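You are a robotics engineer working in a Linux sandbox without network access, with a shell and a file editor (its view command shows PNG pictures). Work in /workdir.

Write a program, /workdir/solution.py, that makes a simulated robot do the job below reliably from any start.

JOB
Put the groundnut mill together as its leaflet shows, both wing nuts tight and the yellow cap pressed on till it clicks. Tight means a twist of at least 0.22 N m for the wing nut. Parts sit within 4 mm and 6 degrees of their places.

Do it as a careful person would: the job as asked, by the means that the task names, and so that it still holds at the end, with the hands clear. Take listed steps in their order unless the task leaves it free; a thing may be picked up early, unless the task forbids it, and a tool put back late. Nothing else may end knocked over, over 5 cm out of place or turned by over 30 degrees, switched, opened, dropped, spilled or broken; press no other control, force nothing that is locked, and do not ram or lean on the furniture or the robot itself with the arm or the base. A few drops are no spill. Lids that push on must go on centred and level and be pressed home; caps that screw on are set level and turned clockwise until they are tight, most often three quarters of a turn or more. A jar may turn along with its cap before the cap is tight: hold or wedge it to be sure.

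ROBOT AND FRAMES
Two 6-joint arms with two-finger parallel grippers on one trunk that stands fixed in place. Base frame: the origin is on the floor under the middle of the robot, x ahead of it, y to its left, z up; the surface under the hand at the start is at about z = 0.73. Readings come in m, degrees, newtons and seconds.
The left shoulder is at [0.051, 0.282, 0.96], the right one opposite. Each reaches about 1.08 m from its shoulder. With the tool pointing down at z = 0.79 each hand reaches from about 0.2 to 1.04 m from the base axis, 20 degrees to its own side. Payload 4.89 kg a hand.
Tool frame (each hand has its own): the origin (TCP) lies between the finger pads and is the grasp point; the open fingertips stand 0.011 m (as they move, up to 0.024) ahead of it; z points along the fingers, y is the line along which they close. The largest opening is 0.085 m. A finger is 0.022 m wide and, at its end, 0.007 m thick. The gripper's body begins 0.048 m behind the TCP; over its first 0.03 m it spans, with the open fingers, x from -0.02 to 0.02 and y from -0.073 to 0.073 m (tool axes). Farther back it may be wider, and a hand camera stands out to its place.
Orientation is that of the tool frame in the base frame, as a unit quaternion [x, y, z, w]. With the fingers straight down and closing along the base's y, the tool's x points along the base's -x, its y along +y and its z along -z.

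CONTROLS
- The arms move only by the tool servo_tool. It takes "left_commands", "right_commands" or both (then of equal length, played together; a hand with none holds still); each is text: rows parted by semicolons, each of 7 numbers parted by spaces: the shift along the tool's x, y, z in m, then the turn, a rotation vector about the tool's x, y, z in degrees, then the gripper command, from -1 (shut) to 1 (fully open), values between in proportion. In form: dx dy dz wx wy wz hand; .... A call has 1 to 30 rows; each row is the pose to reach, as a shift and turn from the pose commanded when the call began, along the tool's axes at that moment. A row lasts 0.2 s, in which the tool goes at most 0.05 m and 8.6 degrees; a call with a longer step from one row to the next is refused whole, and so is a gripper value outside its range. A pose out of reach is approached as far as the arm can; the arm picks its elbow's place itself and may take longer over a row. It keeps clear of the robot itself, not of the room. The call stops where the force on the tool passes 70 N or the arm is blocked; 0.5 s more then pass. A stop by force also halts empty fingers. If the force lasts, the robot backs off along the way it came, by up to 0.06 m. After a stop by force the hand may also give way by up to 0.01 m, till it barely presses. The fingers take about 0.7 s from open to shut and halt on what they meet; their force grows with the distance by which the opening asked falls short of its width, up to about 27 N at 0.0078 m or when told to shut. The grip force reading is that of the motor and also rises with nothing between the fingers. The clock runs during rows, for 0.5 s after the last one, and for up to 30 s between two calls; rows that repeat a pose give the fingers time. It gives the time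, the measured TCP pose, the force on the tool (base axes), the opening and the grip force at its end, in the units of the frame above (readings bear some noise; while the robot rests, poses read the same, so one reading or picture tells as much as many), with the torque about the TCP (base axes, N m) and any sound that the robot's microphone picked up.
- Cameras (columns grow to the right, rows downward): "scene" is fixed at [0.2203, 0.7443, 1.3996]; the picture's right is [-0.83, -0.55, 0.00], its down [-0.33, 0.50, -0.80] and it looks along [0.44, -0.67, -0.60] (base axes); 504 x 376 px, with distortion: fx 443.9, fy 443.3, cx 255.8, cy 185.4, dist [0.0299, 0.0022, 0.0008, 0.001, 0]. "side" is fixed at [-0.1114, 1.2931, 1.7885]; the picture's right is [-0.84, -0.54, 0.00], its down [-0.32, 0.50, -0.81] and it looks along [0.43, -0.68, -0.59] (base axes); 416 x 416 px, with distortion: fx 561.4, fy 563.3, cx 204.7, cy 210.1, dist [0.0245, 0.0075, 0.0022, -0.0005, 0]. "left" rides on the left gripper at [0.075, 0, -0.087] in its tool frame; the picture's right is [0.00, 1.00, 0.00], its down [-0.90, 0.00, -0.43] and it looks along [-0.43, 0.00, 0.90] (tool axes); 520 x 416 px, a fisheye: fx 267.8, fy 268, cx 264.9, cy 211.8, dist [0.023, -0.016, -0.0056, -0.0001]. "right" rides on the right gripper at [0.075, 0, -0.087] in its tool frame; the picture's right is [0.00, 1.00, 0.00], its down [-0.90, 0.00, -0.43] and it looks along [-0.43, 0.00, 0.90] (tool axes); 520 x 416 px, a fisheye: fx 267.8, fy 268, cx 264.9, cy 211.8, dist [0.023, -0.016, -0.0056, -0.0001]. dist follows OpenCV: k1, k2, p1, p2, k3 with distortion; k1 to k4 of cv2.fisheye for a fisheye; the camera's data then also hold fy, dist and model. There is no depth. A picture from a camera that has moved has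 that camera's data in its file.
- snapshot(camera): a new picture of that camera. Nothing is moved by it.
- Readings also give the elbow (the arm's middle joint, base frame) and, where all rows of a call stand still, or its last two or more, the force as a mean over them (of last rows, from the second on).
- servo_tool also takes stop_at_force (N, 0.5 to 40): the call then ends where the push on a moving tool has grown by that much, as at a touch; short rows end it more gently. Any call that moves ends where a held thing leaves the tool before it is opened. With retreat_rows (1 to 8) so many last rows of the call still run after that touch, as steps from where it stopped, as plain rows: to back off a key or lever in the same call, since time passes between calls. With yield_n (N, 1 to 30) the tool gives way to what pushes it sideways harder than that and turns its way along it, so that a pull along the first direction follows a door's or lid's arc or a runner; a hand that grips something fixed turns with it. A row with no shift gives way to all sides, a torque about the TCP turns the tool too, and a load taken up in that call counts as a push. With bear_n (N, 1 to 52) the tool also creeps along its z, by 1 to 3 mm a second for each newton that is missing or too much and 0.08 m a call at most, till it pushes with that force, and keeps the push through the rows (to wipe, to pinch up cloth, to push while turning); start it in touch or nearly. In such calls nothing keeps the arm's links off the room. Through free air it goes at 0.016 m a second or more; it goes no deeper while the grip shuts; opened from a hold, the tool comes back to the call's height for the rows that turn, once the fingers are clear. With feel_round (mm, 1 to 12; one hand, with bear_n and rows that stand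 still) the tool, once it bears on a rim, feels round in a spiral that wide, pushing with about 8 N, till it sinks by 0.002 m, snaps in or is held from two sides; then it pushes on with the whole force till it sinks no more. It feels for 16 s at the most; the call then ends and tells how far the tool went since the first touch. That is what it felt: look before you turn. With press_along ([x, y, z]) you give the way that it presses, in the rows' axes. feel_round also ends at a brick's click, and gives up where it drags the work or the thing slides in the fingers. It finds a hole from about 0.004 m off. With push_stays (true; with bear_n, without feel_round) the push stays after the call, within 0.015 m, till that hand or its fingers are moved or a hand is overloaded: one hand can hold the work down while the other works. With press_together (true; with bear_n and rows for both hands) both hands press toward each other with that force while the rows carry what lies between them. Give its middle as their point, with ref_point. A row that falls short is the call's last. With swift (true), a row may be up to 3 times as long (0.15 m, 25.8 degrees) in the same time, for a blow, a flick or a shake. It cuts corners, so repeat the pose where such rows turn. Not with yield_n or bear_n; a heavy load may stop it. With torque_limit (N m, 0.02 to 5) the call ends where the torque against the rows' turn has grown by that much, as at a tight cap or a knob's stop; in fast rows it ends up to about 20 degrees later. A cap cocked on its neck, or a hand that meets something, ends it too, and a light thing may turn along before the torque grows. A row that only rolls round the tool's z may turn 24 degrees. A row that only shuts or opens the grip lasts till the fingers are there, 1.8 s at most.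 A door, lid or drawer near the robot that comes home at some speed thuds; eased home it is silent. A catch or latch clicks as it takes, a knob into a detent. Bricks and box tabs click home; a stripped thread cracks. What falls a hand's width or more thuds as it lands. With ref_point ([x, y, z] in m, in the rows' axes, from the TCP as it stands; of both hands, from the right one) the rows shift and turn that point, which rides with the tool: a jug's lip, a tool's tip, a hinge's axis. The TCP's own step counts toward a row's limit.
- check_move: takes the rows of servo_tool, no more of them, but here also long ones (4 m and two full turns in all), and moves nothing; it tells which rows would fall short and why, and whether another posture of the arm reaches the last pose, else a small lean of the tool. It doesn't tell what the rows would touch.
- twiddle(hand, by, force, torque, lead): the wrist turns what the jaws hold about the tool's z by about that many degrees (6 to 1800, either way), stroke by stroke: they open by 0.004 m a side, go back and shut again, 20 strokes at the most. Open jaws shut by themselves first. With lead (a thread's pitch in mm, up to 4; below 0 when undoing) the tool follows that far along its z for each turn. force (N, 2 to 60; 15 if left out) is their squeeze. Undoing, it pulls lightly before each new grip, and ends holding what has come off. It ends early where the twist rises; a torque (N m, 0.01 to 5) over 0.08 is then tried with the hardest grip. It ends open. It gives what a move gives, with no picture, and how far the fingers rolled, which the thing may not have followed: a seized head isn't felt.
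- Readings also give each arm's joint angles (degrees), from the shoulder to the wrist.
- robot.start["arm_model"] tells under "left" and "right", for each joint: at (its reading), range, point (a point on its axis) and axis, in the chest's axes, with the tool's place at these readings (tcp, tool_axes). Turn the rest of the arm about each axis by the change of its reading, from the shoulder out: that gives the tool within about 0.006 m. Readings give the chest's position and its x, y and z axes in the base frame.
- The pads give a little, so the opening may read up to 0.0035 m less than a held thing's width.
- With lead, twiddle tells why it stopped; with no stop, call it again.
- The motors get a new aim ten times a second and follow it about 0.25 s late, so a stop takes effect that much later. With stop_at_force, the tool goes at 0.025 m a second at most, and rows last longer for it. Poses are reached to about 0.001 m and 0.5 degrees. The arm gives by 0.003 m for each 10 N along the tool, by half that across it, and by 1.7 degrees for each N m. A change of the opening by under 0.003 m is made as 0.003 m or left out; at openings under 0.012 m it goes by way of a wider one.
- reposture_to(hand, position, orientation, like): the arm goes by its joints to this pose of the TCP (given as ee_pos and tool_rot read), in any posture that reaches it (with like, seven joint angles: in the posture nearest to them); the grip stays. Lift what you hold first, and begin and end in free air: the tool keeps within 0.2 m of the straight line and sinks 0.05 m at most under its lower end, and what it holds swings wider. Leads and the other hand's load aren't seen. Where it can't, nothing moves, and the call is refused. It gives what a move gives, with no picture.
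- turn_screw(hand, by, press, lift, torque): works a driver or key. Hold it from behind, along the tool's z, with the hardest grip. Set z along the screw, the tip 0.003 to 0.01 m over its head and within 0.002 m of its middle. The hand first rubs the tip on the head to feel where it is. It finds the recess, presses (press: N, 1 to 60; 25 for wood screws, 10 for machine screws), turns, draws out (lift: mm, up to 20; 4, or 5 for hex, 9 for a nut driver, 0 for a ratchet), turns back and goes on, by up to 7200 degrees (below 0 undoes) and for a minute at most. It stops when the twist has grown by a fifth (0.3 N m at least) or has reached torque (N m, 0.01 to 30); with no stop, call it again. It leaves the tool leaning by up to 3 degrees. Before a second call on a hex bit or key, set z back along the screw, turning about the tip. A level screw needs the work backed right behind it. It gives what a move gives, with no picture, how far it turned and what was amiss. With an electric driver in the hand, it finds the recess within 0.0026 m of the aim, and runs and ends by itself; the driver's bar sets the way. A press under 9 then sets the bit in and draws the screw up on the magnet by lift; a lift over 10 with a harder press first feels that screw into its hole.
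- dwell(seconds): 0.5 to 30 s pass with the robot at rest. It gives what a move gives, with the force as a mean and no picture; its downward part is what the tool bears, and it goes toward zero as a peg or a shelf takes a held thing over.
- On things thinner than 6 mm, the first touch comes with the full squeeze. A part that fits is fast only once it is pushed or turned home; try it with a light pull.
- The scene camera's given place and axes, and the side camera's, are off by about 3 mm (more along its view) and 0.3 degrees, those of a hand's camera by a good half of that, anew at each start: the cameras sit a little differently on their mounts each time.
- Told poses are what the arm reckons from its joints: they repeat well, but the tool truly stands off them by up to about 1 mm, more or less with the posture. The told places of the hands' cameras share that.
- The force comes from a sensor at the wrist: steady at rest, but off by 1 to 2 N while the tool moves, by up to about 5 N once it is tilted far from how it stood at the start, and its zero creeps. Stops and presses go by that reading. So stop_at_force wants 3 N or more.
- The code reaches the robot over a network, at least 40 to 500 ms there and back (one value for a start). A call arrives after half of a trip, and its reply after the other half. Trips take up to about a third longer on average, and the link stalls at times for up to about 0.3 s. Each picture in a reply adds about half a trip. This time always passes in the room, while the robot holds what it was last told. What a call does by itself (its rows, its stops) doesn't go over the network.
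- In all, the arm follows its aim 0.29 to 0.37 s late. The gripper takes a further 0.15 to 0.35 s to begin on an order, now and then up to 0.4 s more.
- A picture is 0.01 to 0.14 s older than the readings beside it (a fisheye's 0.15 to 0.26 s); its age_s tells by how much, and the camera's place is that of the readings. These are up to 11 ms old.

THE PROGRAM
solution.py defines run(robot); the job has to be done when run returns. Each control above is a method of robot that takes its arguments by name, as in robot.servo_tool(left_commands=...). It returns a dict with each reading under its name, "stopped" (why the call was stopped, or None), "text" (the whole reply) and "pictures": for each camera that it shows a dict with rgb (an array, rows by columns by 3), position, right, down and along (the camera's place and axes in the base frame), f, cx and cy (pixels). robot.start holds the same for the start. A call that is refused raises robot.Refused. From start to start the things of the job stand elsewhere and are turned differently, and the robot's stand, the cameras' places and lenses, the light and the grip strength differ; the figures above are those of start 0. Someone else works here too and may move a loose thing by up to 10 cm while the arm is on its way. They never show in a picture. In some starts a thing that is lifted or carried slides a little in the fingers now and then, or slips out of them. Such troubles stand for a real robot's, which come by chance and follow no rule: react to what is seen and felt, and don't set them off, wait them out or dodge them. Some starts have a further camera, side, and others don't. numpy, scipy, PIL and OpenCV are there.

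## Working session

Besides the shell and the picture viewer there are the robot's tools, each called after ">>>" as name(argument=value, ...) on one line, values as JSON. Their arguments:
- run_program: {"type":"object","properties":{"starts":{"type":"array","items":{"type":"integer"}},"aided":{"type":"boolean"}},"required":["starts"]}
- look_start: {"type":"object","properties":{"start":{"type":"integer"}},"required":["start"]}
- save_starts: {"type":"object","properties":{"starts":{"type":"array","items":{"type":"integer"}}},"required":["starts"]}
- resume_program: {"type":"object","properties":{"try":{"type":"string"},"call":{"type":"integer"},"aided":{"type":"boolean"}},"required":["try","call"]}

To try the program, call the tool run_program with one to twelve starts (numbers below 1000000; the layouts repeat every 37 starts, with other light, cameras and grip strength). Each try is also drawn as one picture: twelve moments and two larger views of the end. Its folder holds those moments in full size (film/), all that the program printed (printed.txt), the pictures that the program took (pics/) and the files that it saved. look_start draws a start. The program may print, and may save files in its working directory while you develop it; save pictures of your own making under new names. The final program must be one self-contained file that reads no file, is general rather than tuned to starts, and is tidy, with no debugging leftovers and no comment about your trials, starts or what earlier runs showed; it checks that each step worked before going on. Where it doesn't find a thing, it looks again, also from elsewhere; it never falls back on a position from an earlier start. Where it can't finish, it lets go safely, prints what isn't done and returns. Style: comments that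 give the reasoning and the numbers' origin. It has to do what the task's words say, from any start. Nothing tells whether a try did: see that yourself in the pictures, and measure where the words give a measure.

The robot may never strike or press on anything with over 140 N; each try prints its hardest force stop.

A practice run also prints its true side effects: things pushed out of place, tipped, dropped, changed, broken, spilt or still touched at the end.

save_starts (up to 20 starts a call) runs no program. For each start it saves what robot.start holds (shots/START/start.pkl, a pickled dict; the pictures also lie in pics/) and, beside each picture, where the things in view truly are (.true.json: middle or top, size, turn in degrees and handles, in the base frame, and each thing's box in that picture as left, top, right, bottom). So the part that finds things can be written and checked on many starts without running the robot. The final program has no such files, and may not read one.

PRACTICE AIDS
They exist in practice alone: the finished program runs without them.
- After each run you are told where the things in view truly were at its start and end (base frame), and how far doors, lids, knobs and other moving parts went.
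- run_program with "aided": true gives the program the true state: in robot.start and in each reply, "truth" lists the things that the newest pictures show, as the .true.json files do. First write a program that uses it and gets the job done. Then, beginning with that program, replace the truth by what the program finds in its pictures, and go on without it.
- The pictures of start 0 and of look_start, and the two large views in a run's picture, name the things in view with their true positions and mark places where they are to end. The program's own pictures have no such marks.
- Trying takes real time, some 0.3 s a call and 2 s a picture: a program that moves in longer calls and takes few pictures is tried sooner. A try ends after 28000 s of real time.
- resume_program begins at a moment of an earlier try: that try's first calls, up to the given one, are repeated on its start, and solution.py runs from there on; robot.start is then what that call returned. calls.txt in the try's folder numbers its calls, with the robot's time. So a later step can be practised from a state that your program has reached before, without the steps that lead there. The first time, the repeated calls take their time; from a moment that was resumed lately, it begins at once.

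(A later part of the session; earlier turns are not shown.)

```bash
cd /workdir; cat src/c_gripper.py src/d_view.py
```

```text
# ---------------------------------------------------------------------------------------- gripper

OPEN = 0.085
PALM = 0.048  # from the TCP back to the gripper's body
PAD = 0.011  # half a finger's width
CAMERA = Box((-0.056, 0.098), (-0.017, 0.017), (-0.116, -0.08))  # with its bracket
DOWN = turn(Y, 180)


def fingertip(opening):
    """How far the tips stand ahead of the TCP: they swing on 57.5 mm links, from 11 mm open to 24 mm shut."""
    return np.sqrt(0.0575 ** 2 - (opening / 2 - 0.0057) ** 2) - 0.0333


class Link:
    """A finger link: a flat bar with round ends between two (y, z) points."""

    def __init__(self, a, b, radius, half_width):
        self.a, self.b, self.radius, self.half_width = np.array(a), np.array(b), radius, half_width
        self.low = np.r_[-half_width, np.minimum(a, b) - radius]
        self.high = np.r_[half_width, np.maximum(a, b) + radius]

    def distance(self, points):
        p, along = points[..., 1:] - self.a, self.b - self.a
        side = length(p - np.clip(p @ along / (along @ along), 0, 1)[..., None] * along) - self.radius
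        end = abs(points[..., 0]) - self.half_width
        return np.hypot(np.maximum(side, 0), np.maximum(end, 0)) + np.minimum(np.maximum(side, end), 0)


def gripper(opening):
    """The hand in the tool frame, without its camera; sizes from the task's text and the hand's own pictures."""
    tip, face = fingertip(opening), opening / 2
    swing = np.arcsin(0.0368 / 0.0575) - np.arcsin((face - 0.0057) / 0.0575)
    knuckle = np.array([face + 0.0078, tip - 0.048])
    back = knuckle + (0.018, -0.0035)
    elbow = np.array([0.0306, -0.0837]) + 0.0318 * np.array([np.cos(swing - 0.13), np.sin(swing - 0.13)])
    solids = [Box((-0.02, 0.02), (-0.03, 0.03), (-0.1, -PALM)), Round(0.038, (-0.15, -0.078))]
    for side in (-1, 1):
        m = np.array([side, 1])
        solids += [Box((-0.011, 0.011), sorted(side * np.array([face, face + 0.007])), (tip - 0.0375, tip)),
                   Link(m * (face + 0.007, tip - 0.012), m * knuckle, 0.005, 0.007),
                   Link(m * knuckle, m * back, 0.006, 0.008),
                   Link(m * (0.0135, -0.0772), m * knuckle, 0.006, 0.02),
                   Link(m * elbow, m * back, 0.006, 0.014),
                   Link(m * (0.0306, -0.0837), m * elbow, 0.007, 0.014)]
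    return Shape(*solids)


@functools.cache
def hand_points(opening):
    """Points about 5 mm apart on the hand and its camera, in the tool frame."""
    points = []
    for solid in (*gripper(opening).solids, CAMERA):
        axes = [np.linspace(a, b, 2 + int((b - a) / 0.005)) for a, b in zip(solid.low, solid.high)]
        block = np.stack(np.meshgrid(*axes), -1).reshape(-1, 3)
        points.append(block[abs(solid.distance(block) + 0.0015) < 0.0025])
    return np.vstack(points)


class FingerEdges:
    """The edges of the wide open fingers that the hand's own camera shows, in the tool frame."""
    ENDS = np.array([[(0.0113, 0.0491, -0.0235), (0.0113, 0.0491, 0.0065)], [(0.0113, 0.0440, -0.0235), (0.0113, 0.0440, 0.0065)],
                     [(0.0108, 0.0440, 0.0079), (0.0108, 0.0490, 0.0079)], [(0.0113, 0.0450, -0.0269), (0.0113, 0.0490, -0.0269)],
                     [(0.0063, 0.0425, 0.0105), (-0.0057, 0.0425, 0.0105)], [(-0.0107, 0.0426, 0.0035), (-0.0107, 0.0426, -0.0175)]])

    def edges(self, eye):
        ends = np.vstack([self.ENDS, self.ENDS * (1, -1, 1)])
        return np.vstack([np.linspace(a, b, 10) for a, b in ends]), np.repeat(unit(ends[:, 1] - ends[:, 0]), 10, axis=0)

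    def hides(self, points, eye):
        return np.zeros(len(points), bool)


FINGER_EDGES = FingerEdges()


# --------------------------------------------------------------------------------------- pictures

class Part:
    """A shape at a pose."""

    def __init__(self, kind, pose):
        self.kind, self.pose = kind, pose
        self.studied = False  # seen from close by

    @property
    def middle(self):
        return apply(self.pose, (self.kind.low + self.kind.high) / 2)

    @property
    def skin(self):
        return apply(self.pose, self.kind.skin)

    def distance(self, points):
        return self.kind.distance(apply(inverse(self.pose), points))

    def hides(self, points, eye):
        back = inverse(self.pose)
        return self.kind.hides(apply(back, points), apply(back, eye))


def camera_pose(picture):
    T = shift(*picture['position'])
    u, _, v = np.linalg.svd(np.column_stack([picture[k] for k in ('right', 'down', 'along')]))
    T[:3, :3] = u @ v
    return T


def sample(image, pixels):
    """The image's values at pixels (an array of rows by columns by 2); 0 outside it."""
    return cv2.remap(image, pixels.astype(np.float32), None, cv2.INTER_LINEAR)


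COLOURS = ('red', 'blue', 'yellow', 'dark', 'steel')


class View:
    """A picture from a hand camera."""

    def __init__(self, picture, arm):
        self.arm = arm
        self.focal, self.centre = np.array([picture['f'], picture['fy']]), np.array([picture['cx'], picture['cy']])
        self.bend = np.r_[picture['dist'][3::-1], 1]
        self.hand = Part(gripper(arm.opening), arm.pose)
        self.rgb = cv2.GaussianBlur(picture['rgb'].astype(np.float32), (0, 0), 0.6)

    @property
    def pose(self):
        """Taken from the tool's reading, not the picture's own: then what that reading is off by cancels in a grip."""
        return self.hand.pose @ self.arm.mount

    @property
    def eye(self):
        return self.pose[:3, 3]

    def project(self, points):
        p = apply(inverse(self.pose), points)
        r = length(p[..., :2]) + 1e-12
        angle = np.minimum(np.arctan2(r, p[..., 2]), 1.4)
        return self.centre + self.focal * p[..., :2] * (angle * np.polyval(self.bend, angle ** 2) / r)[..., None]

    def shows(self, pixels):
        """The fisheye's picture is a circle of about 1.04 rad, cut by the sensor's sides."""
        size = np.array(self.rgb.shape[1::-1])
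        return (length((pixels - self.centre) / self.focal) < 1.0) & np.all((pixels > 4) & (pixels < size - 5), axis=-1)

    def unscreened(self):
        """1 at the pixels that show the room, 0 at the fingers and outside the lens's circle."""
        rows, columns = self.rgb.shape[:2]
        pixels = np.stack(np.meshgrid(np.arange(2, columns, 4), np.arange(2, rows, 4)), -1)
        angles = (pixels - self.centre) / self.focal
        rays = np.dstack([angles * np.sinc(length(angles) / np.pi)[..., None], np.cos(length(angles))])
        screened = self.hand.hides(apply(self.pose, 0.25 * rays.reshape(-1, 3)), self.eye).reshape(rays.shape[:2])
        free = ndimage.binary_erosion(~screened, iterations=2, border_value=1) & self.shows(pixels)
        return cv2.resize(free.astype(np.float32), (columns, rows), interpolation=cv2.INTER_NEAREST)

    def colours(self):
        """How well each pixel matches each of COLOURS (0 to 1), and last whether it shows the room.

        Light and colour cast change, so colours are taken relative to the table's wood in the same picture.
        """
        table = self.project(grid((0.58, -0.1, TABLE), (0.92, 0.45, TABLE), 0.006)[:, :, 0])
        seen = sample(self.unscreened, table) > 0.5
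        if seen.sum() > 300:
            self.arm.wood = np.median(sample(self.rgb, table)[seen], axis=0)
        r, g, b = np.moveaxis(np.log((self.rgb + 8) / (self.arm.wood + 8)), -1, 0)
        light, cool = (r + g + b) / 3, b - r

        def ramp(value, zero, one):
            return np.clip((value - zero) / (one - zero), 0, 1)

        # Each ramp spans the gap between the wood, with its shadows, and the parts of that colour.
        blue = ramp(cool, 0.7, 1.0)
        match = {'red': ramp(r - g, 0.2, 0.4), 'blue': blue,
                 'yellow': ramp(g - b - np.maximum(r - g, 0) / 2, 0.12, 0.3),
                 'dark': ramp(cool - 0.6 * light, 0.25, 0.5) * ramp(light, 0.15, -0.1) * (1 - blue),
                 'steel': ramp(cool, 0.12, 0.28) * ramp(light, -0.7, -0.4) * (1 - blue)}
        return np.dstack([match[c] for c in COLOURS] + [np.ones_like(r)]).astype(np.float32) * self.unscreened[..., None]

    def past(self, parts):
        """A copy that tells nothing about what lies behind the parts."""
        free = np.ones_like(self.unscreened)
        for part in parts:
            cv2.fillConvexPoly(free, cv2.convexHull(self.project(part.skin).astype(np.int32)), 0)
        view = copy.copy(self)
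        view.unscreened, view.colours = self.unscreened * free, self.colours * free[..., None]
        return view


STEP = 0.5  # px between the samples across an edge
CLEAR_EDGE = 8.0  # grey levels per px: well over wood grain and noise, well under a part's outline
SEEN = 0.2  # least share of a part's edges that the pictures show where the part really is


class Edges:
    """A part's visible edges in some views, with how sharply each picture changes across them."""

    def __init__(self, part, views, others=(), reach=3.0):
        self.offsets = np.arange(-reach, reach + STEP / 2, STEP)
        found = [self.read(part, view, others) for view in views]
        self.view_of = np.repeat(np.arange(len(views)), [len(f[0]) for f in found])
        self.points, self.slopes, self.profiles = map(np.vstack, zip(*found))

    def read(self, part, view, others):
        eye = apply(inverse(part.pose), view.eye)
        local, directions = part.kind.edges(eye)
        points, directions = apply(part.pose, local), directions @ part.pose[:3, :3].T
        pixels = view.project(points)
        along = view.project(points + 1e-4 * directions) - pixels
        k = np.flatnonzero(view.shows(pixels) & (length(along) * length(points - view.eye) > 1e-4 * 0.3 * view.focal[0]))
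        for screen in (view.hand, part, *others):
            k = k[~screen.hides(points[k], view.eye)]
        if not len(k):
            return np.empty((0, 3)), np.empty((0, 3)), np.empty((0, len(self.offsets)))
        points, pixels, along = points[k], pixels[k], unit(along[k])
        across = along[:, ::-1] * (1, -1)
        slopes = np.stack([((view.project(points + 1e-4 * e) - pixels) * across).sum(1) / 1e-4 for e in np.eye(3)], 1)
        line = pixels[:, None] + self.offsets[:, None] * across[:, None]

        def change(way):
            return length(sample(view.rgb, line + 0.7 * way[:, None]) - sample(view.rgb, line - 0.7 * way[:, None])) / 2.4

        # An edge that runs another way than the model's changes the picture along the model's edge, too.
        return points, slopes, np.maximum(change(across) - 0.7 * change(along), 0)

    def motion(self, frame):
        """px that each edge moves across itself per metre and radian of a step in the given frame."""
        axes = frame[:3, :3]
        return np.hstack([self.slopes @ axes, np.cross(self.points - frame[:3, 3], self.slopes) @ axes])

    def peaks(self):
        """For each edge the offset (px) of the nearest sharp change in the picture, and its weight (0 to 1)."""
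        p = self.profiles
        before, at, after = p[:, :-2], p[:, 1:-1], p[:, 2:]
        weight = at ** 2 / (at ** 2 + CLEAR_EDGE ** 2) * ((at > before) & (at >= after))
        k = np.argmax(weight * np.exp(-self.offsets[1:-1] ** 2 / 4), axis=1)
        before, at, after, weight = (a[np.arange(len(k)), k] for a in (before, at, after, weight))
        return self.offsets[1:-1][k] + STEP * (after - before) / np.maximum(4 * at - 2 * before - 2 * after, 1e-6) * (weight > 0), weight

    def support(self):
        """The share of the edges that the pictures show where the model has them."""
        offset, weight = self.peaks()
        return (weight * np.exp(-offset ** 2 / 2)).sum() / (len(weight) + 8)


def solve(motion, offset, weight):
    """Robust least squares for a step, in units of its expected size."""
    step = np.zeros(motion.shape[1])
    for tolerance in (2.0, 1.2, 0.8, 0.6):
        w = weight / (1 + ((motion @ step - offset) / tolerance) ** 2) ** 2
        step = np.linalg.solve(motion.T @ (w[:, None] * motion) + np.eye(len(step)), motion.T @ (w * offset))
    return step


def search(edges, motion):
    """The step that puts most edges on sharp changes: random steps, drawn ever closer round the best."""
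    random = np.random.default_rng(0)
    every = slice(None, None, 1 + len(motion) // 500)
    motion, profiles = motion[every], edges.profiles[every]
    profiles = profiles ** 2 / (profiles ** 2 + (1.5 * CLEAR_EDGE) ** 2)
    mean, spread = np.zeros(motion.shape[1]), np.eye(motion.shape[1])
    for blur in (1.5, 1.0, 0.6, 0.4):
        smooth = ndimage.gaussian_filter1d(profiles, blur / STEP, axis=1)
        steps = np.vstack([mean, random.multivariate_normal(mean, spread, 700)])
        k = np.clip(np.rint((steps @ motion.T - edges.offsets[0]) / STEP).astype(int), 0, len(edges.offsets) - 1)
        merit = smooth[np.arange(len(motion)), k].mean(1) - 0.002 * (steps ** 2).sum(1)
        best = steps[np.argsort(-merit)[:40]]
        mean, spread = best[:5].mean(0), np.cov(best.T) + 1e-4 * np.eye(len(mean))
    return mean


def fit(part, views, play, others=(), frame=None, wide=True):
    """Moves the part to where the views show its edges, and returns their support.

    play is the expected size of the shifts along, and the turns about, the axes of frame
    (level axes at the part's middle, if none is given).
    """
    frame = shift(*part.middle) if frame is None else frame
    play = np.r_[play[:3], np.radians(play[3:])]
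    free = np.flatnonzero(play)
    for stage in ('search', 'refine', 'refine')[not wide:]:
        edges = Edges(part, views, others, 12.0 if stage == 'search' else 3.0)
        if len(edges.points) < 12:
            return 0.0
        motion = (edges.motion(frame) * play)[:, free]
        step = np.zeros(6)
        step[free] = search(edges, motion) if stage == 'search' else solve(motion, *edges.peaks())
        moved = nudge(frame, step * play)
        part.pose, frame = moved @ inverse(frame) @ part.pose, moved
    return Edges(part, views, others).support()


def best_fit(tries, *arguments):
    """Fits each of the tries; returns the best support and its part."""
    return max(((fit(part, *arguments), part) for part in tries), key=lambda result: result[0])


def calibrate(views):
    """Corrects an arm's camera mount by where it sees its own open fingers, which are alike in all the views."""
    view = copy.copy(views[0])
    view.rgb, view.hand = np.median([v.rgb for v in views], axis=0), Part(FINGER_EDGES, view.hand.pose)
    fingers = Part(FINGER_EDGES, view.hand.pose)
    if fit(fingers, [view], (0.002, 0.002, 0.002, 0, 0, 0), frame=view.pose) > SEEN:
        view.arm.mount = inverse(fingers.pose) @ view.pose
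```

```bash
cd /workdir; cat src/e_find.py src/f_stereo.py
```

```text
# ---------------------------------------------------------------------------------- finding parts

CELL = 0.003
AREA = grid((0.38, -0.40, TABLE), (1.13, 0.66, TABLE), CELL)[:, :, 0]  # all that the two hands can reach of the table
LEVELS = np.arange(0.004, 0.085, 0.007)
BOARD = 0.012  # the top of the plate, the bridge and the spindle's holder, on which a part may stand


def colour_volume(views):
    """For each level and cell over the table, the share of the views that show each colour there."""
    total = np.zeros((len(LEVELS), *AREA.shape[:2], len(COLOURS) + 1), np.float32)
    for view in views:
        for level, z in zip(total, LEVELS):
            level += sample(view.colours, view.project(AREA + z * UP))
    return total[..., :-1] / np.maximum(total[..., -1:], 2)


def rested(kind, turned, floor=TABLE):
    """The pose with the given turn at which a kind rests on a floor, its middle over the origin."""
    T = turned @ shift(*-(kind.low + kind.high) / 2)
    return shift(z=floor - apply(T, kind.rim_points)[:, 2].min()) @ T


@functools.cache
def templates(kind, rest):
    """For each turn of one way to rest: the pose, and per level +weights inside the shape, -weights round it."""
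    standing = abs(kind.rests[rest][2, 2]) > 0.99
    span = kind.period * (kind.period > 60) if standing else 360
    out = []
    for yaw in np.arange(0, max(span, 1), 10 if length(kind.high - kind.low) > 0.1 else 20):
        pose = rested(kind, turn(UP, yaw) @ kind.rests[rest], TABLE + BOARD * (kind is SPINDLE and standing))
        shape = Part(kind if rest else kind.coloured, pose)
        half = CELL * np.ceil(abs(apply(pose, kind.rim_points)[:, :2]).max(0) / CELL + 4.5) + 1e-6
        plan = grid(np.r_[-half, TABLE], np.r_[half, TABLE], CELL)[:, :, 0]
        inside = {k: ndimage.binary_fill_holes(shape.distance(plan + z * UP) < 0.0012) for k, z in enumerate(LEVELS)}
        inside = {k: s for k, s in inside.items() if s.any()}
        rings = {k: ndimage.binary_dilation(s, iterations=3) & ~ndimage.binary_dilation(s) for k, s in inside.items()}
        sizes = [sum(map(np.sum, masks.values())) for masks in (inside, rings)]
        out.append((pose, {k: inside[k] / sizes[0] - rings[k] / sizes[1] for k in inside}))
    return out


def candidates(kind, rest, volume, count):
    """The places at which the kind's colour fills its shape best and lacks most round it."""
    volume = np.ascontiguousarray(volume[..., COLOURS.index(kind.colour)])
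    poses, weights = zip(*templates(kind, rest))
    merits = np.array([sum(cv2.filter2D(volume[k], -1, w) for k, w in levels.items()) for levels in weights])
    merit = merits.max(0)
    peaks = np.argwhere((merit == ndimage.maximum_filter(merit, 11)) & (merit > 0.12))
    peaks = sorted(map(tuple, peaks), key=lambda cell: -merit[cell])[:count]
    return [(merit[cell], Part(kind, shift(*AREA[cell][:2]) @ poses[merits[:, cell[0], cell[1]].argmax()])) for cell in peaks]


def best_views(part, views, count):
    """The nearest views that show the part's middle."""
    seen = [v for v in views if sample(v.unscreened, v.project(part.middle[None, None]))[0, 0] > 0.5]
    return sorted(seen, key=lambda v: length(v.eye - part.middle))[:count]


def rest_frame(part):
    """Level axes at the part's middle, x along its axis if it lies."""
    return shift(*part.middle) @ turn(UP, heading(part.pose[:3, 2]))


def is_standing(part):
    return abs(part.pose[2, 2]) > 0.97


def rest_play(part, size):
    """How a resting part may be off: a standing one stays plumb, a lying one may lean on something."""
    degrees = 1200 * size * min(2, 0.1 / length(part.kind.high - part.kind.low))
    if is_standing(part):
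        return size, size, 0, 0, 0, degrees * (part.kind.period > 0)
    return size, size, size, 0, degrees, degrees


def colour_share(part, views, others=()):
    """The share of the part's body that has its colour in the views, where no other part explains that colour."""
    body = part.kind.skin
    if part.pose[2, 2] > 0.97:
        body = body[part.kind.coloured.distance(body) < 0.001]
    body = apply(part.pose, body[::1 + len(body) // 200])
    match = seen = 0
    for view in views:
        colours = sample(view.colours, view.project(body[None]))[0]
        behind = view.eye + (body - view.eye) * ((view.eye[2] - TABLE) / (view.eye[2] - body[:, 2]))[:, None]
        own = np.ones(len(body), bool)
        for other in others:
            if other.kind.colour == part.kind.colour:
                own &= ~other.hides(behind, view.eye)
        match, seen = match + colours[own, COLOURS.index(part.kind.colour)].sum(), seen + colours[:, -1].sum()
    return match / (seen + 1)


def is_shown(part, views, support):
    """Whether a part is really there; edges alone can be matched by chance, and so can colour.

    The spindle's shaft mirrors the table, so that only its shoulders show clear edges.
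    """
    return support > SEEN * (0.6 if part.kind is SPINDLE else 1) and colour_share(part, views) > 0.2


def neighbours(part, others, within=0.25):
    return [p for p in others if p is not part and length((p.middle - part.middle)[:2]) < within]


def fit_resting(part, views, others):
    """Fits a part to far views; where there may be a board under it, it is also tried on that."""
    on_board = part.kind is SPACER or any(other.distance(np.r_[part.middle[:2], TABLE + BOARD / 2]) < 0.008 for other in others)
    floors = (0, BOARD) if on_board and is_standing(part) and part.kind is not SPINDLE else (0,)
    tries = [Part(part.kind, shift(z=z) @ part.pose) for z in floors]
    support, part.pose = max(((fit(p, views, rest_play(p, 0.003), others, rest_frame(p)), p.pose) for p in tries), key=lambda f: f[0])
    return support


def is_covered(part, surfaces):
    """Whether there is some surface over the part: then it is a piece of something taller, or a picture in the leaflet."""
    over = surfaces[length((surfaces - part.middle)[:, :2]) < 0.02]
    return (over[:, 2] > part.skin[:, 2].max() + 0.025).sum() > 5


def plausibility(part, volume, known):
    """Parts are laid out on bare wood, within about 0.35 m of the base."""
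    x, y = np.rint((part.middle - AREA[0, 0])[:2] / CELL).astype(int)
    cells = np.s_[max(x - 30, 0):x + 31, max(y - 30, 0):y + 31]
    away = cKDTree(part.skin[:, :2]).query(AREA[cells][..., :2])[0]
    ring = (away > 0.008) & (away < 0.03)
    for other in neighbours(part, known, 0.15):
        ring &= cKDTree(other.skin[:, :2]).query(AREA[cells][..., :2])[0] > 0.008
    covered = volume[0][cells].max(-1)[ring].sum() / (ring.sum() + 1)
    return -0.3 * covered - sum(max(0, length((part.middle - p.middle)[:2]) - 0.35) for p in known if p.kind is BASE)


def overlaps(part, others):
    return any((other.distance(part.skin) < -0.001).mean() > 0.08 for other in neighbours(part, others, 0.15))


def find_parts(kinds, views, known, surfaces, fallen=(), last_seen=(), doubt=lambda part: 0):
    """The best match in the views for each of the kinds; those that nothing matches are left out.

    Only spacers, and kinds that are known to have fallen, are also sought lying. Real parts score over 0.4
    and chance matches mostly under 0.3; a part that is hidden now keeps the place where it was last seen.
    """
    volume, found = colour_volume(views), []
    for kind in dict.fromkeys(kinds):
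        matches, wanted = [(0.3, part, None) for part in last_seen if part.kind is kind], kinds.count(kind)
        for rest in range(len(kind.rests) if kind is SPACER or kind in fallen else 1):
            for merit, part in candidates(kind, rest, volume, 6 + 2 * wanted):
                near, others = best_views(part, views, 4), neighbours(part, known + found, 0.15)
                covered = kind not in (BASE, PLATE, BRIDGE) and is_covered(part, surfaces)
                if len(near) > 1 and colour_share(part, near, others) > 0.1:
                    score = fit_resting(part, near, others) + 0.4 * merit - 0.05 * (rest > 0) - 0.3 * covered
                    matches.append((score + plausibility(part, volume, known + found) - doubt(part), part, near))
        for _ in range(wanted):
            scores = [score * (min(1, 0.1 + 1.5 * colour_share(part, near, known + found)) if near else 1)
                      * (not overlaps(part, known + found)) for score, part, near in matches]
            if scores and max(scores) > 0.2:
                found.append(matches.pop(np.argmax(scores))[1])
                found[-1].score = max(scores), sorted(scores)[-2] if len(scores) > 1 else 0  #dbg
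    return found


def stereo_points(near, far):
    """Points on the surfaces that two views show, the second taken a little further along x.

    Both are mapped onto the table's plane, where a thing's height turns into a shift along x.
    """
    pixel = 0.0015
    plane = grid(near.eye * (1, 1, 0) + (-0.3, -0.5, TABLE), near.eye * (1, 1, 0) + (0.65, 0.5, TABLE), pixel)[:, :, 0].swapaxes(0, 1)
    images, masks = zip(*[(sample(v.rgb, p).astype(np.uint8), sample(v.unscreened, p) > 0.99)
                          for v in (near, far) for p in [v.project(plane)]])
    matcher = cv2.StereoSGBM_create(-24, 96, 5, P1=400, P2=2400, disp12MaxDiff=1, uniquenessRatio=15,
                                    speckleWindowSize=60, speckleRange=1)
    pad = ((0, 0), (72, 24), (0, 0))
    disparity = matcher.compute(*[np.pad(image, pad) for image in images])[:, 72:-24] / 16
    # Only where the picture changes along x is the shift measured rather than guessed.
    contrast = length(cv2.Sobel(images[0], cv2.CV_32F, 1, 0)) / 14
    rows, columns = np.nonzero(masks[0] & (disparity > 0.5) & (contrast > 3))
    seen = masks[1][rows, np.maximum(columns - disparity[rows, columns].astype(int), 0)]
    rows, columns = rows[seen], columns[seen]
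    base = length(far.eye - near.eye)
    return near.eye + (plane[rows, columns] - near.eye) * (base / (base + pixel * disparity[rows, columns]))[:, None]


def map_surfaces(views):
    """Points, one per 6 mm cell, of all that rises from the table and that two pairs of views agree on."""
    clouds = [stereo_points(near, far) for near, far in zip(views[::2], views[1::2])]
    clouds = [c[c[:, 2] > TABLE + 0.015] for c in clouds]
    clouds = [c[np.unique(c // 0.003, axis=0, return_index=True)[1]] for c in clouds]
    points = np.vstack(clouds)
    votes = sum(cKDTree(c).query(points, k=[3], distance_upper_bound=0.006)[0][:, 0] < 1 for c in clouds)
    points = points[votes >= 2]
    points = points[np.unique(points // 0.006, axis=0, return_index=True)[1]]
    return points[cKDTree(points).query(points, k=[7], distance_upper_bound=0.015)[0][:, 0] < 1]  # a few stray points are noise
```

```bash
cd /workdir; cat src/g_arm.py
```

```text
# --------------------------------------------------------------------------------------- obstacles

TIGHT, SNUG, ROOMY = 0.003, 0.006, 0.015  # sideways margins


class Relief:
    """The height of what stands on the table, cell by cell.

    Each thing counts as a column down to the table, so a hand that is clear at some pose can also come
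    and go straight from above.
    """
    CORNER, CELL, SIZE = np.array([0.0, -0.8]), 0.0015, np.array([900, 1200])

    def __init__(self, *clouds):
        points = np.vstack([np.empty((0, 3)), *clouds])
        self.tops = {0: np.full(self.SIZE, TABLE, np.float32)}
        np.maximum.at(self.tops[0], self.cells(points), points[:, 2])

    def cells(self, points):
        return tuple(np.clip(((points[:, :2] - self.CORNER) / self.CELL).astype(int), 0, self.SIZE - 1).T)

    def height_map(self, margin):
        if margin not in self.tops:
            size = 2 * round(margin / self.CELL) + 1
            self.tops[margin] = cv2.dilate(self.tops[0], cv2.getStructuringElement(cv2.MORPH_ELLIPSE, (size, size)))
        return self.tops[margin]

    def height(self, points, margin):
        return self.height_map(margin)[self.cells(points)]

    def lift(self, points, margin):
        """How far the points have to rise to be clear; less than 0 if they are."""
        return (self.height(points, margin) - points[:, 2]).max()


# -------------------------------------------------------------------------------------------- arms
# The links' sizes are those of robot.start['arm_model'].

UPPER_ARM, FOREARM = 0.425, 0.392
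SPAN = 0.809  # shoulder to the forearm's end, with the elbow still bent by 16 degrees
SLACK = 0.004  # by which a pose on the way may lie beyond that
WRIST = 0.242  # from the TCP back to the wrist
WRIST_AHEAD, WRIST_ASIDE = 0.100, 0.134  # from the forearm's end to the wrist
MOST_ROLL = 168  # the last joint ends at 175
LIMB = np.array([p for p in grid((-0.06, -0.06, -0.06), (0.06, 0.06, 0), 0.0149).reshape(-1, 3) if abs(length(p) - 0.047) < 0.005])
BRISK, STEADY, SLOW, CREEP = 0.04, 0.025, 0.005, 0.003  # per row of 0.2 s


def raised(pose, z):
    return shift(z=z) @ pose


def carried(opening, load):
    """The points of a hand and of what it holds, in the tool frame."""
    return np.vstack([hand_points(opening), *([load.skin] if load else [])])


ANY_OPENING = np.vstack([hand_points(0.0), hand_points(OPEN)])


class Arm:
    def __init__(self, robot, name):
        self.robot, self.name, self.side = robot, name, 1 if name == 'left' else -1
        self.shoulder = np.add(robot.start['chest position'], robot.start['arm_model'][name]['point'][0])
        self.wood = np.array([165.0, 125.0, 108.0])
        self.asked = OPEN
        self.load = None  # the part in the fingers, its pose in the tool frame
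        self.snapped = False
        self.read(robot.start)
        self.mount = inverse(self.pose) @ camera_pose(robot.start['pictures'][name])

    def read(self, reply):
        self.pose = shift(*reply[f'{self.name}_ee_pos'])
        self.pose[:3, :3] = Rotation.from_quat(reply[f'{self.name}_tool_rot']).as_matrix()
        self.opening = np.clip(reply[f'{self.name}_grip_width'], 0, OPEN)
        self.twist = np.dot(reply[f'{self.name}_moment'], self.pose[:3, 2])
        self.snapped |= 'heard: snap' in reply['text']

    @property
    def held(self):
        return Part(self.load.kind, self.pose @ self.load.pose)

    @property
    def foot(self):
        """The height of the held part's foot over the table."""
        return self.held.pose[2, 3] - TABLE

    def look(self):
        return note_view(self, self.robot.snapshot(camera=self.name))  #dbg
        return View(self.robot.snapshot(camera=self.name)['pictures'][self.name], self)

    # What the arm can reach, and where its links are then

    def posture(self, pose):
        """The level direction of the arm's plane, the forearm's end, and the last joint's angle (anticlockwise)."""
        z = pose[:3, 2]
        out = pose[:3, 3] - WRIST * z - self.shoulder
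        facing = np.arctan2(out[1], out[0]) + self.side * np.arcsin(min(1, WRIST_ASIDE / length(out[:2])))
        ahead, left = np.array([np.cos(facing), np.sin(facing), 0]), np.array([-np.sin(facing), np.cos(facing), 0])
        link = unit(np.cross(z, left))
        end = self.shoulder + out - WRIST_AHEAD * link + self.side * WRIST_ASIDE * left
        return ahead, end, -np.degrees(np.arctan2(link @ pose[:3, 1], -link @ pose[:3, 0]))

    def spare(self, pose):
        """How much farther the arm could stretch at the pose; less than 0 if it cannot take the pose."""
        ahead, end, roll = self.posture(pose)
        if abs(roll) > MOST_ROLL or pose[2, 2] > -0.45 or (end - self.shoulder) @ ahead < 0.12:
            return -1.0
        return SPAN - length(end - self.shoulder)

    def limbs(self, pose):
        """Points on the underside of the forearm and the wrist."""
        ahead, end, _ = self.posture(pose)
        out = end - self.shoulder
        span = min(length(out), SPAN)
        rise = np.arctan2(out[2], out @ ahead) + np.arccos((UPPER_ARM ** 2 + span ** 2 - FOREARM ** 2) / (2 * UPPER_ARM * span))
        elbow = self.shoulder + UPPER_ARM * (np.cos(rise) * ahead + np.sin(rise) * UP)
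        chain = [elbow, end, end - self.side * WRIST_ASIDE * np.cross(UP, ahead), *apply(pose, np.outer((-WRIST, -0.18), UP))]
        middles = np.vstack([np.linspace(a, b, 2 + int(length(b - a) / 0.03)) for a, b in zip(chain, chain[1:])])
        return (middles[:, None] + LIMB).reshape(-1, 3)

    def aimed(self, position, roll):
        """The pose with the fingers down at the position, rolled from the arm's plane."""
        facing = heading(self.posture(shift(*position) @ DOWN)[0])
        return shift(*position) @ turn(UP, facing + roll) @ DOWN

    def drawn_in(self, position, roll):
        """Like aimed, but nearer to the shoulder if the position is out of reach."""
        inward = unit((self.shoulder - position) * (1, 1, 0))
        poses = (self.aimed(position + way * inward, roll) for way in np.arange(0, 0.5, 0.005))
        return next((pose for pose in poses if self.spare(pose) > 0.002), self.aimed(position, roll))

    def leaned(self, pose, pivot=0.0):
        """The pose, leaning outward as little as brings it within reach (a degree gains 4 mm), or None.

        It turns about the point that lies pivot ahead of the TCP.
        """
        about, axis = shift(*apply(pose, pivot * UP)), np.cross(self.posture(pose)[0], UP)
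        poses = (about @ turn(axis, degrees) @ inverse(about) @ pose for degrees in range(25))
        return next((pose for pose in poses if self.spare(pose) >= 0), None)

    def over(self, pose, z):
        """The pose raised to the height z, or as near to it as the arm reaches."""
        poses = (raised(pose, rise) for rise in np.linspace(max(0, z - pose[2, 3]), 0, 12))
        return next((high for high in poses if self.spare(high) > -SLACK), pose)

    # Paths

    def split(self, pose):
        """Position, tilt (a level rotation vector) and yaw, the yaw counted as the last joint has to turn."""
        tilt = unit(np.cross(pose[:3, 2], UP)) * (180 - lean(pose))
        ahead, _, roll = self.posture(pose)
        about = heading(ahead) + roll
        return np.r_[pose[:3, 3], tilt, about + wrap(heading(-(turn(tilt, -1) @ pose)[:3, 0]) - about)]

    def line(self, start, goal, pace):
        """Poses after start up to goal; a row may turn by 8.6 degrees."""
        a, b = self.split(start), self.split(goal)

        def divided(rows):
            return [shift(*p[:3]) @ turn(p[3:6], 1) @ turn(UP, p[6]) @ DOWN for p in np.linspace(a, b, rows + 1)]

        turned = 4 * max(itertools.starmap(angle_between, itertools.pairwise(divided(4))))
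        return divided(1 + int(max(length((b - a)[:3]) / pace, turned / 7.8)))[1:]

    def route(self, start, goal, relief, body, low):
        """Poses from above start to above goal at which the body's points clear the relief, or None.

        An empty hand stays high. A load stays low, and goes round tall things rather than over them.
        """
        level = (min if low else max)(start[2, 3], goal[2, 3])

        def least_height(pose):
            return pose[2, 3] + 0.012 + max(relief.lift(apply(pose, body), ROOMY), relief.lift(self.limbs(pose), ROOMY))

        def cleared(pose, least):
            high = self.over(raised(pose, least - pose[2, 3]), level)
            if self.spare(high) > -SLACK:
                return high
            for _ in range(3):
                high = self.leaned(raised(pose, least - pose[2, 3]))
                if high is None or least_height(high) < least + 0.002:
                    return high
                least = least_height(high)
            return None

        straight = self.line(start, goal, STEADY)
        middle = straight[len(straight) // 2]
        across = unit(np.cross((goal - start)[:3, 3], UP))
        inward = unit((self.shoulder - middle[:3, 3]) * (1, 1, 0))
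        routes = []
        for detour in (0 * UP, 0.1 * across, -0.1 * across, 0.08 * inward, 0.16 * inward):
            via = shift(*detour) @ middle
            poses = [start, *self.line(start, via, STEADY), *self.line(via, goal, STEADY)] if detour.any() else [start, *straight]
            # The arm rounds corners, so it rises a row early; and it does not dip between two obstacles.
            need = ndimage.maximum_filter1d([least_height(pose) for pose in poses], 3)
            need = np.minimum(np.maximum.accumulate(need), np.maximum.accumulate(need[::-1])[::-1])
            poses = list(map(cleared, poses, need))
            if all(pose is not None for pose in poses):
                routes.append((np.mean([pose[2, 3] for pose in poses]) + 0.3 * length(detour), poses))
                if not low or need.max() <= max(need[0], level) + 0.03:
                    break
        return min(routes, key=lambda r: r[0])[1] if routes else None

    # Moves

    def send(self, steps, **options):
        """Plays steps that are given in the tool frame. Returns whether one of the options ended the call."""
        command = 2 * self.asked / OPEN - 1
        rows = [(*T[:3, 3], *Rotation.from_matrix(T[:3, :3]).as_rotvec(degrees=True), command) for T in steps]
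        text = '; '.join(' '.join(f'{value:.5f}' for value in row) for row in rows)
        try:
            reply = self.robot.servo_tool(**{f'{self.name}_commands': text}, **options)
        except self.robot.Refused as why:
            raise Retry(f'a move was refused ({why})')
        self.read(reply)
        note_call(self, steps, options, reply)  #dbg
        why = reply['stopped'] or ''
        if self.load and ('left the tool' in why or self.opening < 0.0015):
            kind, self.load = self.load.kind, None
            raise Slipped(kind)
        if 'blocked' in why or 'its limit' in why:
            raise Retry(f'the {self.name} arm met something')
        return bool(why)

    def follow(self, poses, pace, **options):
        """Goes through the poses, and returns whether it stopped at a touch.

        Steps are taken from the measured pose, so each call also makes up for what the last one missed.
        """
        rows = [row for a, b in itertools.pairwise([self.pose, *poses]) for row in self.line(a, b, pace)]
        rows += rows[-1:] * 2  # the arm is 0.3 s behind its aim, and a picture another 0.2 s
        while rows:
            # A row's turn is told as a rotation vector, which is unique only below half a turn.
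            count = (np.cumsum(list(map(angle_between, [self.pose, *rows], rows[:30]))) < 175).sum()
            if self.send([inverse(self.pose) @ row for row in rows[:count]], **options):
                return True
            rows = rows[count:]
        if length((self.pose - poses[-1])[:3, 3]) > 0.005:
            raise Retry(f'the {self.name} arm fell short')
        return False

    def bring(self, poses, pace, **options):
        """Like follow, for poses of the held part."""
        return self.follow([pose @ inverse(self.load.pose) for pose in poses], pace, **options)

    def travel(self, goal, relief, opening=OPEN, **guard):
        """Up, across and down to the goal; by touch where it comes down close beside something.

        An empty hand takes on the given opening once it is up.
        """
        def go(poses, pace, **options):
            if self.follow(poses, pace, **options):
                raise Retry(f'the {self.name} hand met something')

        shape = carried(round(self.opening, 3) if self.load else opening, self.load)
        poses = self.route(self.pose, goal, relief, shape if self.load else ANY_OPENING, self.load is not None)
        if poses is None:
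            raise Retry(f'the {self.name} arm has no free way')
        if poses[0][2, 3] > self.pose[2, 3] + 0.003:
            go([self.over(self.pose, poses[0][2, 3]), poses[0]], STEADY, **guard)
        if not self.load:
            self.asked = opening
        go([*poses, self.over(goal, poses[-1][2, 3])], STEADY if self.load else BRISK, **guard)
        left = self.pose[2, 3] - goal[2, 3]
        close = np.clip(relief.lift(apply(goal, shape), SNUG) + 0.006, 0, max(0, left))
        if abs(left - close) > 0.002:
            go([raised(goal, close)], STEADY, **guard)
        if close > 0.002:
            go([goal], SLOW, stop_at_force=8)

    def settle(self, goal):
        """The joints have about 0.5 mm of slack, so the hand comes to an exact pose from the same side each time."""
        back = self.over(shift(y=0.002 * self.side) @ goal, goal[2, 3] + 0.008)
        self.follow([back, back, self.over(goal, goal[2, 3] + 0.006), goal], STEADY)

    def lift(self, height):
        top = self.over(self.pose, self.pose[2, 3] + height)
        self.send([inverse(self.pose) @ row for row in self.line(self.pose, top, 0.01)])

    def touch(self, depth, pace=CREEP, force=4):
        """Straight down by depth; returns whether it met something on the way."""
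        return self.follow([raised(self.pose, -depth)], pace, stop_at_force=force)

    def press(self, force, rows, **options):
        return self.send([np.eye(4)] * rows, bear_n=force, press_along=list(-self.pose[2, :3]), **options)

    def roll(self, degrees, pace=22, sink=0.0, **options):
        """Turns about the tool's z (clockwise, seen from above) and sinks meanwhile."""
        shares = np.linspace(0, 1, 1 + int(np.ceil(abs(degrees) / pace)))[1:]
        return self.send([shift(*-sink * s * self.pose[2, :3]) @ turn(UP, degrees * s) for s in (*shares, 1, 1)], **options)

    def set_fingers(self, opening):
        if opening != self.asked:
            self.asked = opening
            self.send([np.eye(4)] * 4)
```

```bash
cd /workdir; cat src/h_plan.py
```

```text
# ---------------------------------------------------------------------------------- grips and seats

EVERY_WAY = range(0, 360, 15)
PITCHES = (0, 15, -15, 30, -30, 45, -45)

# How a standing part is taken. height: of the pads' lowest corner over the part's foot. yaws: at 0 the fingers
# close along the part's y. gap: room beside each open finger. aside: the grip's distance from the part's axis.
Hold = collections.namedtuple('Hold', 'height width yaws gap aside pitches', defaults=(EVERY_WAY, 0.006, 0.0, PITCHES))
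HOLDS = {
    PAN: Hold(0.015, 0.047, gap=0.0055),  # too wide for the hand: by its inner tube
    BUSH: Hold(0.027, 0.031),
    SPINDLE: Hold(0.153, 0.013, range(30, 360, 60), gap=0.007),  # on two flats
    BURR: Hold(0.0025, 0.0575),
    WORM: Hold(0.024, 0.024),
    SPACER: Hold(0.046, 0.018),
    PLATE: Hold(0.002, 0.071, (0, 15, -15, 30, -30, 180, 165, -165, 150, -150)),
    HOPPER: Hold(0.047, 0.004, gap=0.007, aside=0.043, pitches=(30, -30, 38, -38, 45, -45)),  # too wide: by its rim
    BRIDGE: Hold(0.002, 0.032, (0, 180)),
    NUT: Hold(0.0035, 0.0164, (0, 180), gap=0.007),  # its wings stand out at both sides of the pads
    CRANK: Hold(0.009, 0.0256, (90, -90)),  # closing across its arm, the pads would let it swing down
    CAP: Hold(0.003, 0.0223),
}
BY_WING_TIPS = Hold(0.008, 0.039, (90, -90))

# Where a part that has toppled is taken: points on it, the width there, and whether the fingers have to close along its x.
TOPPLED = {
    BUSH: ([(0, 0, 0.030)], 0.031, False),
    SPINDLE: ([(0, 0, 0.10), (0, 0, 0.12)], 0.014, False),
    WORM: ([(0, 0, 0.022)], 0.024, False),
    SPACER: ([(0, 0, 0.034), (0, 0, 0.048)], 0.018, False),
    HOPPER: ([(0, 0, 0.004)], 0.033, False),
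    NUT: ([(0, 0, 0.012)], 0.039, True),
    CRANK: ([(0.0855, 0, 0.035)], 0.021, True),
    CAP: ([(0, 0, 0.009)], 0.0223, False),
}

# The leaflet's order. x: along the base. z: of the part's foot over the table.
# entries: the heights of its foot at which it has to find a post, a hole or a hexagon on the way down.
Seat = collections.namedtuple('Seat', 'kind x z entries')
POST_TOP, SPINDLE_TOP, SMALL_HEX, BIG_HEX = 0.187, 0.2225, 0.212, 0.194
THREAD = 0.0075  # how far over the bridge a wing nut comes to rest on its thread
SEATS = [Seat(BUSH, 0, 0.019, (0.044,)),
         Seat(PAN, 0, 0.014, (0.055, 0.044)),
         Seat(SPINDLE, 0, 0.021, (0.055,)),
         Seat(BURR, 0, 0.061, (SPINDLE_TOP, BIG_HEX)),
         Seat(WORM, 0, 0.076, (SPINDLE_TOP, BIG_HEX)),
         *[Seat(SPACER, x, 0.014, (POST_TOP,)) for x in POSTS],
         Seat(PLATE, 0, 0.078, (SPINDLE_TOP, POST_TOP)),
         Seat(HOPPER, 0, 0.081, (SPINDLE_TOP, 0.116, 0.090)),
         *[Seat(SPACER, x, 0.090, (POST_TOP,)) for x in POSTS],
         Seat(BRIDGE, 0, 0.155, (SPINDLE_TOP, BIG_HEX, POST_TOP)),
         *[Seat(NUT, x, 0.167 + THREAD, (POST_TOP,)) for x in POSTS],
         Seat(CRANK, 0, 0.194, (SPINDLE_TOP, SMALL_HEX)),
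         Seat(CAP, 0, 0.216, (SPINDLE_TOP,))]

# pose: of the TCP. held: the part, with its pose in the tool frame. hover: how far over the pose the hand takes its last look.
Grip = collections.namedtuple('Grip', 'cost arm pose held width opening hover')
# goal: the pose of the part, which the fingers let go of when it is still rise above that.
Plan = collections.namedtuple('Plan', 'cost grip goal rise')


def grip_pose(point, yaw, pitch, width, aside=0.0):
    """The TCP with the pads' lowest corner at the point's height, and most of the pads over the point."""
    sine, cosine = np.sin(np.radians(abs(pitch))), np.cos(np.radians(pitch))
    front = shift(np.sign(pitch) * PAD * (cosine - 1 + abs(pitch) / 45), aside, PAD * sine)
    return shift(*point) @ turn(UP, yaw) @ front @ turn(Y, -pitch) @ DOWN @ shift(z=-fingertip(width))


def is_upright(part):
    return part.pose[2, 2] > 0.97


def grip_poses(part, rough):
    """Yields the TCP's pose, the part's pose, the width and the gap of each way to take a part.

    Rough grips are good for moving it, but not for putting it in its seat.
    """
    kind = part.kind
    if is_upright(part) or kind is HOPPER and not is_standing(part):
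        for hold in [HOLDS[kind], *[BY_WING_TIPS] * (rough and kind is NUT)]:
            for yaw, pitch, aside in itertools.product(hold.yaws, hold.pitches, {hold.aside, -hold.aside}):
                yield part.pose @ grip_pose((0, 0, hold.height), yaw, pitch, hold.width, aside), part.pose, hold.width, hold.gap
        # Fingers that close askew on a wing nut turn it straight.
        for askew, yaw, pitch in itertools.product((20, -20, 40, -40) * (rough and kind is NUT), (0, 180), PITCHES):
            pose, hold = part.pose @ turn(UP, askew), HOLDS[NUT]
            yield pose @ grip_pose((0, 0, hold.height), yaw, pitch, hold.width), pose, hold.width, hold.gap + abs(askew) / 10000
    elif kind in TOPPLED and (rough or kind not in (NUT, CRANK)):
        points, width, along_x = TOPPLED[kind]
        either_end_up = [part.pose @ shift(z=kind.height) @ DOWN] * (kind is SPACER)
        for pose in (part.pose, *either_end_up):
            first = heading(pose[:3, 0]) + 90 if along_x else heading(pose[:3, 2])
            yaws = EVERY_WAY if is_standing(part) and not along_x else (first, first + 180)
            for (x, y, z), yaw, pitch in itertools.product(apply(pose, points), yaws, (*PITCHES, 38, -38, 55, -55)):
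                yield grip_pose((x, y, max(z - 0.010, TABLE + 0.002)), yaw, pitch, width), pose, width, 0.007


def strain(arm, pose, relief):
    """A cost for the arm's posture: tilted or nearly stretched, it is less exact. None if it is out of reach or in the way."""
    spare = arm.spare(pose)
    if spare < 0 or relief.lift(arm.limbs(pose), SNUG) > 0:
        return None
    return (180 - lean(pose)) / 15 + max(0, 1 - spare / 0.03) + max(0, abs(arm.posture(pose)[2]) - 120) / 100


def crowding(points, relief):
    """A cost for how near things are to the points; None if they touch."""
    return next((cost for margin, cost in ((ROOMY, 0.0), (SNUG, 0.8), (TIGHT, 2.5)) if relief.lift(points, margin) < -0.0005), None)


def find_grips(arms, part, relief, rough=False):
    """All grips on the part that an arm can come down to among the things in the relief."""
    own, grips = Relief(part.skin), []
    for pose, part_pose, width, gap in grip_poses(part, rough):
        opening = min(round(width + 2 * gap, 3), OPEN)
        points = apply(pose, hand_points(opening))
        crowded = crowding(points, relief)
        if crowded is None or own.lift(points, TIGHT / 2) > 0:
            continue
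        hover = np.clip(own.lift(points, ROOMY) + 0.02, 0.035, 0.07)
        highest = raised(pose, max(hover, relief.lift(points, ROOMY) + 0.012))
        for arm in arms:
            cost = strain(arm, pose, relief)
            if cost is not None and arm.spare(highest) >= 0:
                grips.append(Grip(cost + crowded, arm, pose, Part(part.kind, inverse(pose) @ part_pose), width, opening, hover))
    return grips


def burdens(part, other):
    """Whether a part stands or leans on another one."""
    points = part.skin
    under = other.distance(points[:, None] * (1, 1, 0) + np.outer(TABLE + np.arange(0.003, 0.04, 0.006), UP)) < 0.001
    return other is not part and bool((under & (points[:, 2:] > TABLE + np.arange(0.003, 0.04, 0.006))).any()) and \
        part.middle[2] > other.middle[2]


def first_with_a_way(plans, relief, above):
    """The cheapest plan for which there is a way from the grip to above the goal."""
    for plan in sorted(plans, key=lambda p: p.cost)[:25]:
        grip = plan.grip
        if grip.arm.route(grip.pose, raised(plan.goal, above) @ inverse(grip.held.pose), relief, carried(grip.width, grip.held), low=True):
            return plan
    return None


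def plan_seating(grips, seat, goals, relief):
    """The best of the grips, and of the goals (the seat at each of its turns), for putting a part in its seat.

    Where the hand would meet the spindle or a post it lets go early, once the part is 20 mm past its last entry,
    and the part slides the rest of the way.
    """
    most_rise, above = max(0.0, seat.entries[-1] - 0.02 - seat.z), seat.entries[0] + 0.008 - seat.z
    judged, plans = {}, []

    def judge(grip, pose):
        points = apply(pose, hand_points(grip.opening))
        rise, roomy = (max(0.0, relief.lift(points, margin) + 0.0008) for margin in (TIGHT, SNUG))
        if rise > most_rise + 0.0015 or grip.arm.spare(raised(pose, above)) < 0:
            return None, 0
        rise += 0.003 * (rise > 0.0015)
        cost = strain(grip.arm, raised(pose, rise), relief)
        return cost if cost is None else cost + (roomy > rise + 0.002) + 10 * rise + 300 * max(0, rise - 0.065), rise

    for grip, goal in itertools.product(grips, goals):
        pose = goal @ inverse(grip.held.pose)
        key = grip.arm.name, grip.opening, *np.round(pose[:3].ravel(), 3)
        if key not in judged:
            judged[key] = judge(grip, pose)
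        cost, rise = judged[key]
        if cost is not None:
            rolled = abs(grip.arm.posture(pose)[2] - grip.arm.posture(grip.pose)[2])
            plans.append(Plan(grip.cost + cost + rolled / 400, grip, goal, rise))
    return first_with_a_way(plans, relief, above)


def plan_staging(grips, part, relief, reserved, area):
    """The best plan for standing a part on a free spot in the area, well within reach.

    reserved is the relief with all that the spot has to keep clear of. A toppled part is turned upright
    about the line between the pads, or as far as the wrist allows.
    """
    spots = grid((0.45, -0.3, TABLE), (0.9, 0.55, TABLE), 0.015).reshape(-1, 3)
    elsewhere = length((spots - part.middle)[:, :2]) > 0.03 * is_upright(part)
    spots = spots[elsewhere & (area.find_simplex(spots[:, :2]) >= 0)]
    room = reserved.CELL * ndimage.distance_transform_edt(reserved.height_map(TIGHT) < TABLE + 0.001)[reserved.cells(spots)]
    wanted = length(part.kind.high[:2] - part.kind.low[:2]) / 2 + 0.04
    plans = []
    for grip in sorted(grips, key=lambda g: g.cost)[:60]:
        arm, pose = grip.arm, grip.pose @ grip.held.pose
        far = np.maximum(length((spots - arm.shoulder)[:, :2]) - 0.78, 0)
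        costs = 60 * np.maximum(wanted - room, 0) + 40 * far + 2 * length(spots - part.middle)
        axis = unit(np.cross(pose[:3, 2], UP)) if not is_standing(part) else grip.pose[:3, 1]
        for righted in {lean(pose), min(lean(pose), 105), min(lean(pose), 90)}:
            for k, sign, yaw in itertools.product(np.argsort(costs)[:40:10], {1, -1 if lean(pose) > 165 else 1}, range(0, 360, 45)):
                goal = shift(*spots[k][:2]) @ rested(part.kind, turn(UP, yaw) @ turn(axis, sign * righted) @ shift(*-pose[:3, 3]) @ pose)
                tool = goal @ inverse(grip.held.pose)
                cost = strain(arm, tool, relief)
                crowded = None if cost is None else crowding(apply(raised(tool, 0.001), carried(grip.opening, grip.held)), reserved)
                if crowded is not None:
                    plans.append(Plan(grip.cost + costs[k] + cost + crowded + lean(goal) / 8 + abs(wrap(yaw)) / 400, grip, goal, 0.0))
        if len(plans) > 150:
            break
    return first_with_a_way(plans, relief, 0.02)
```

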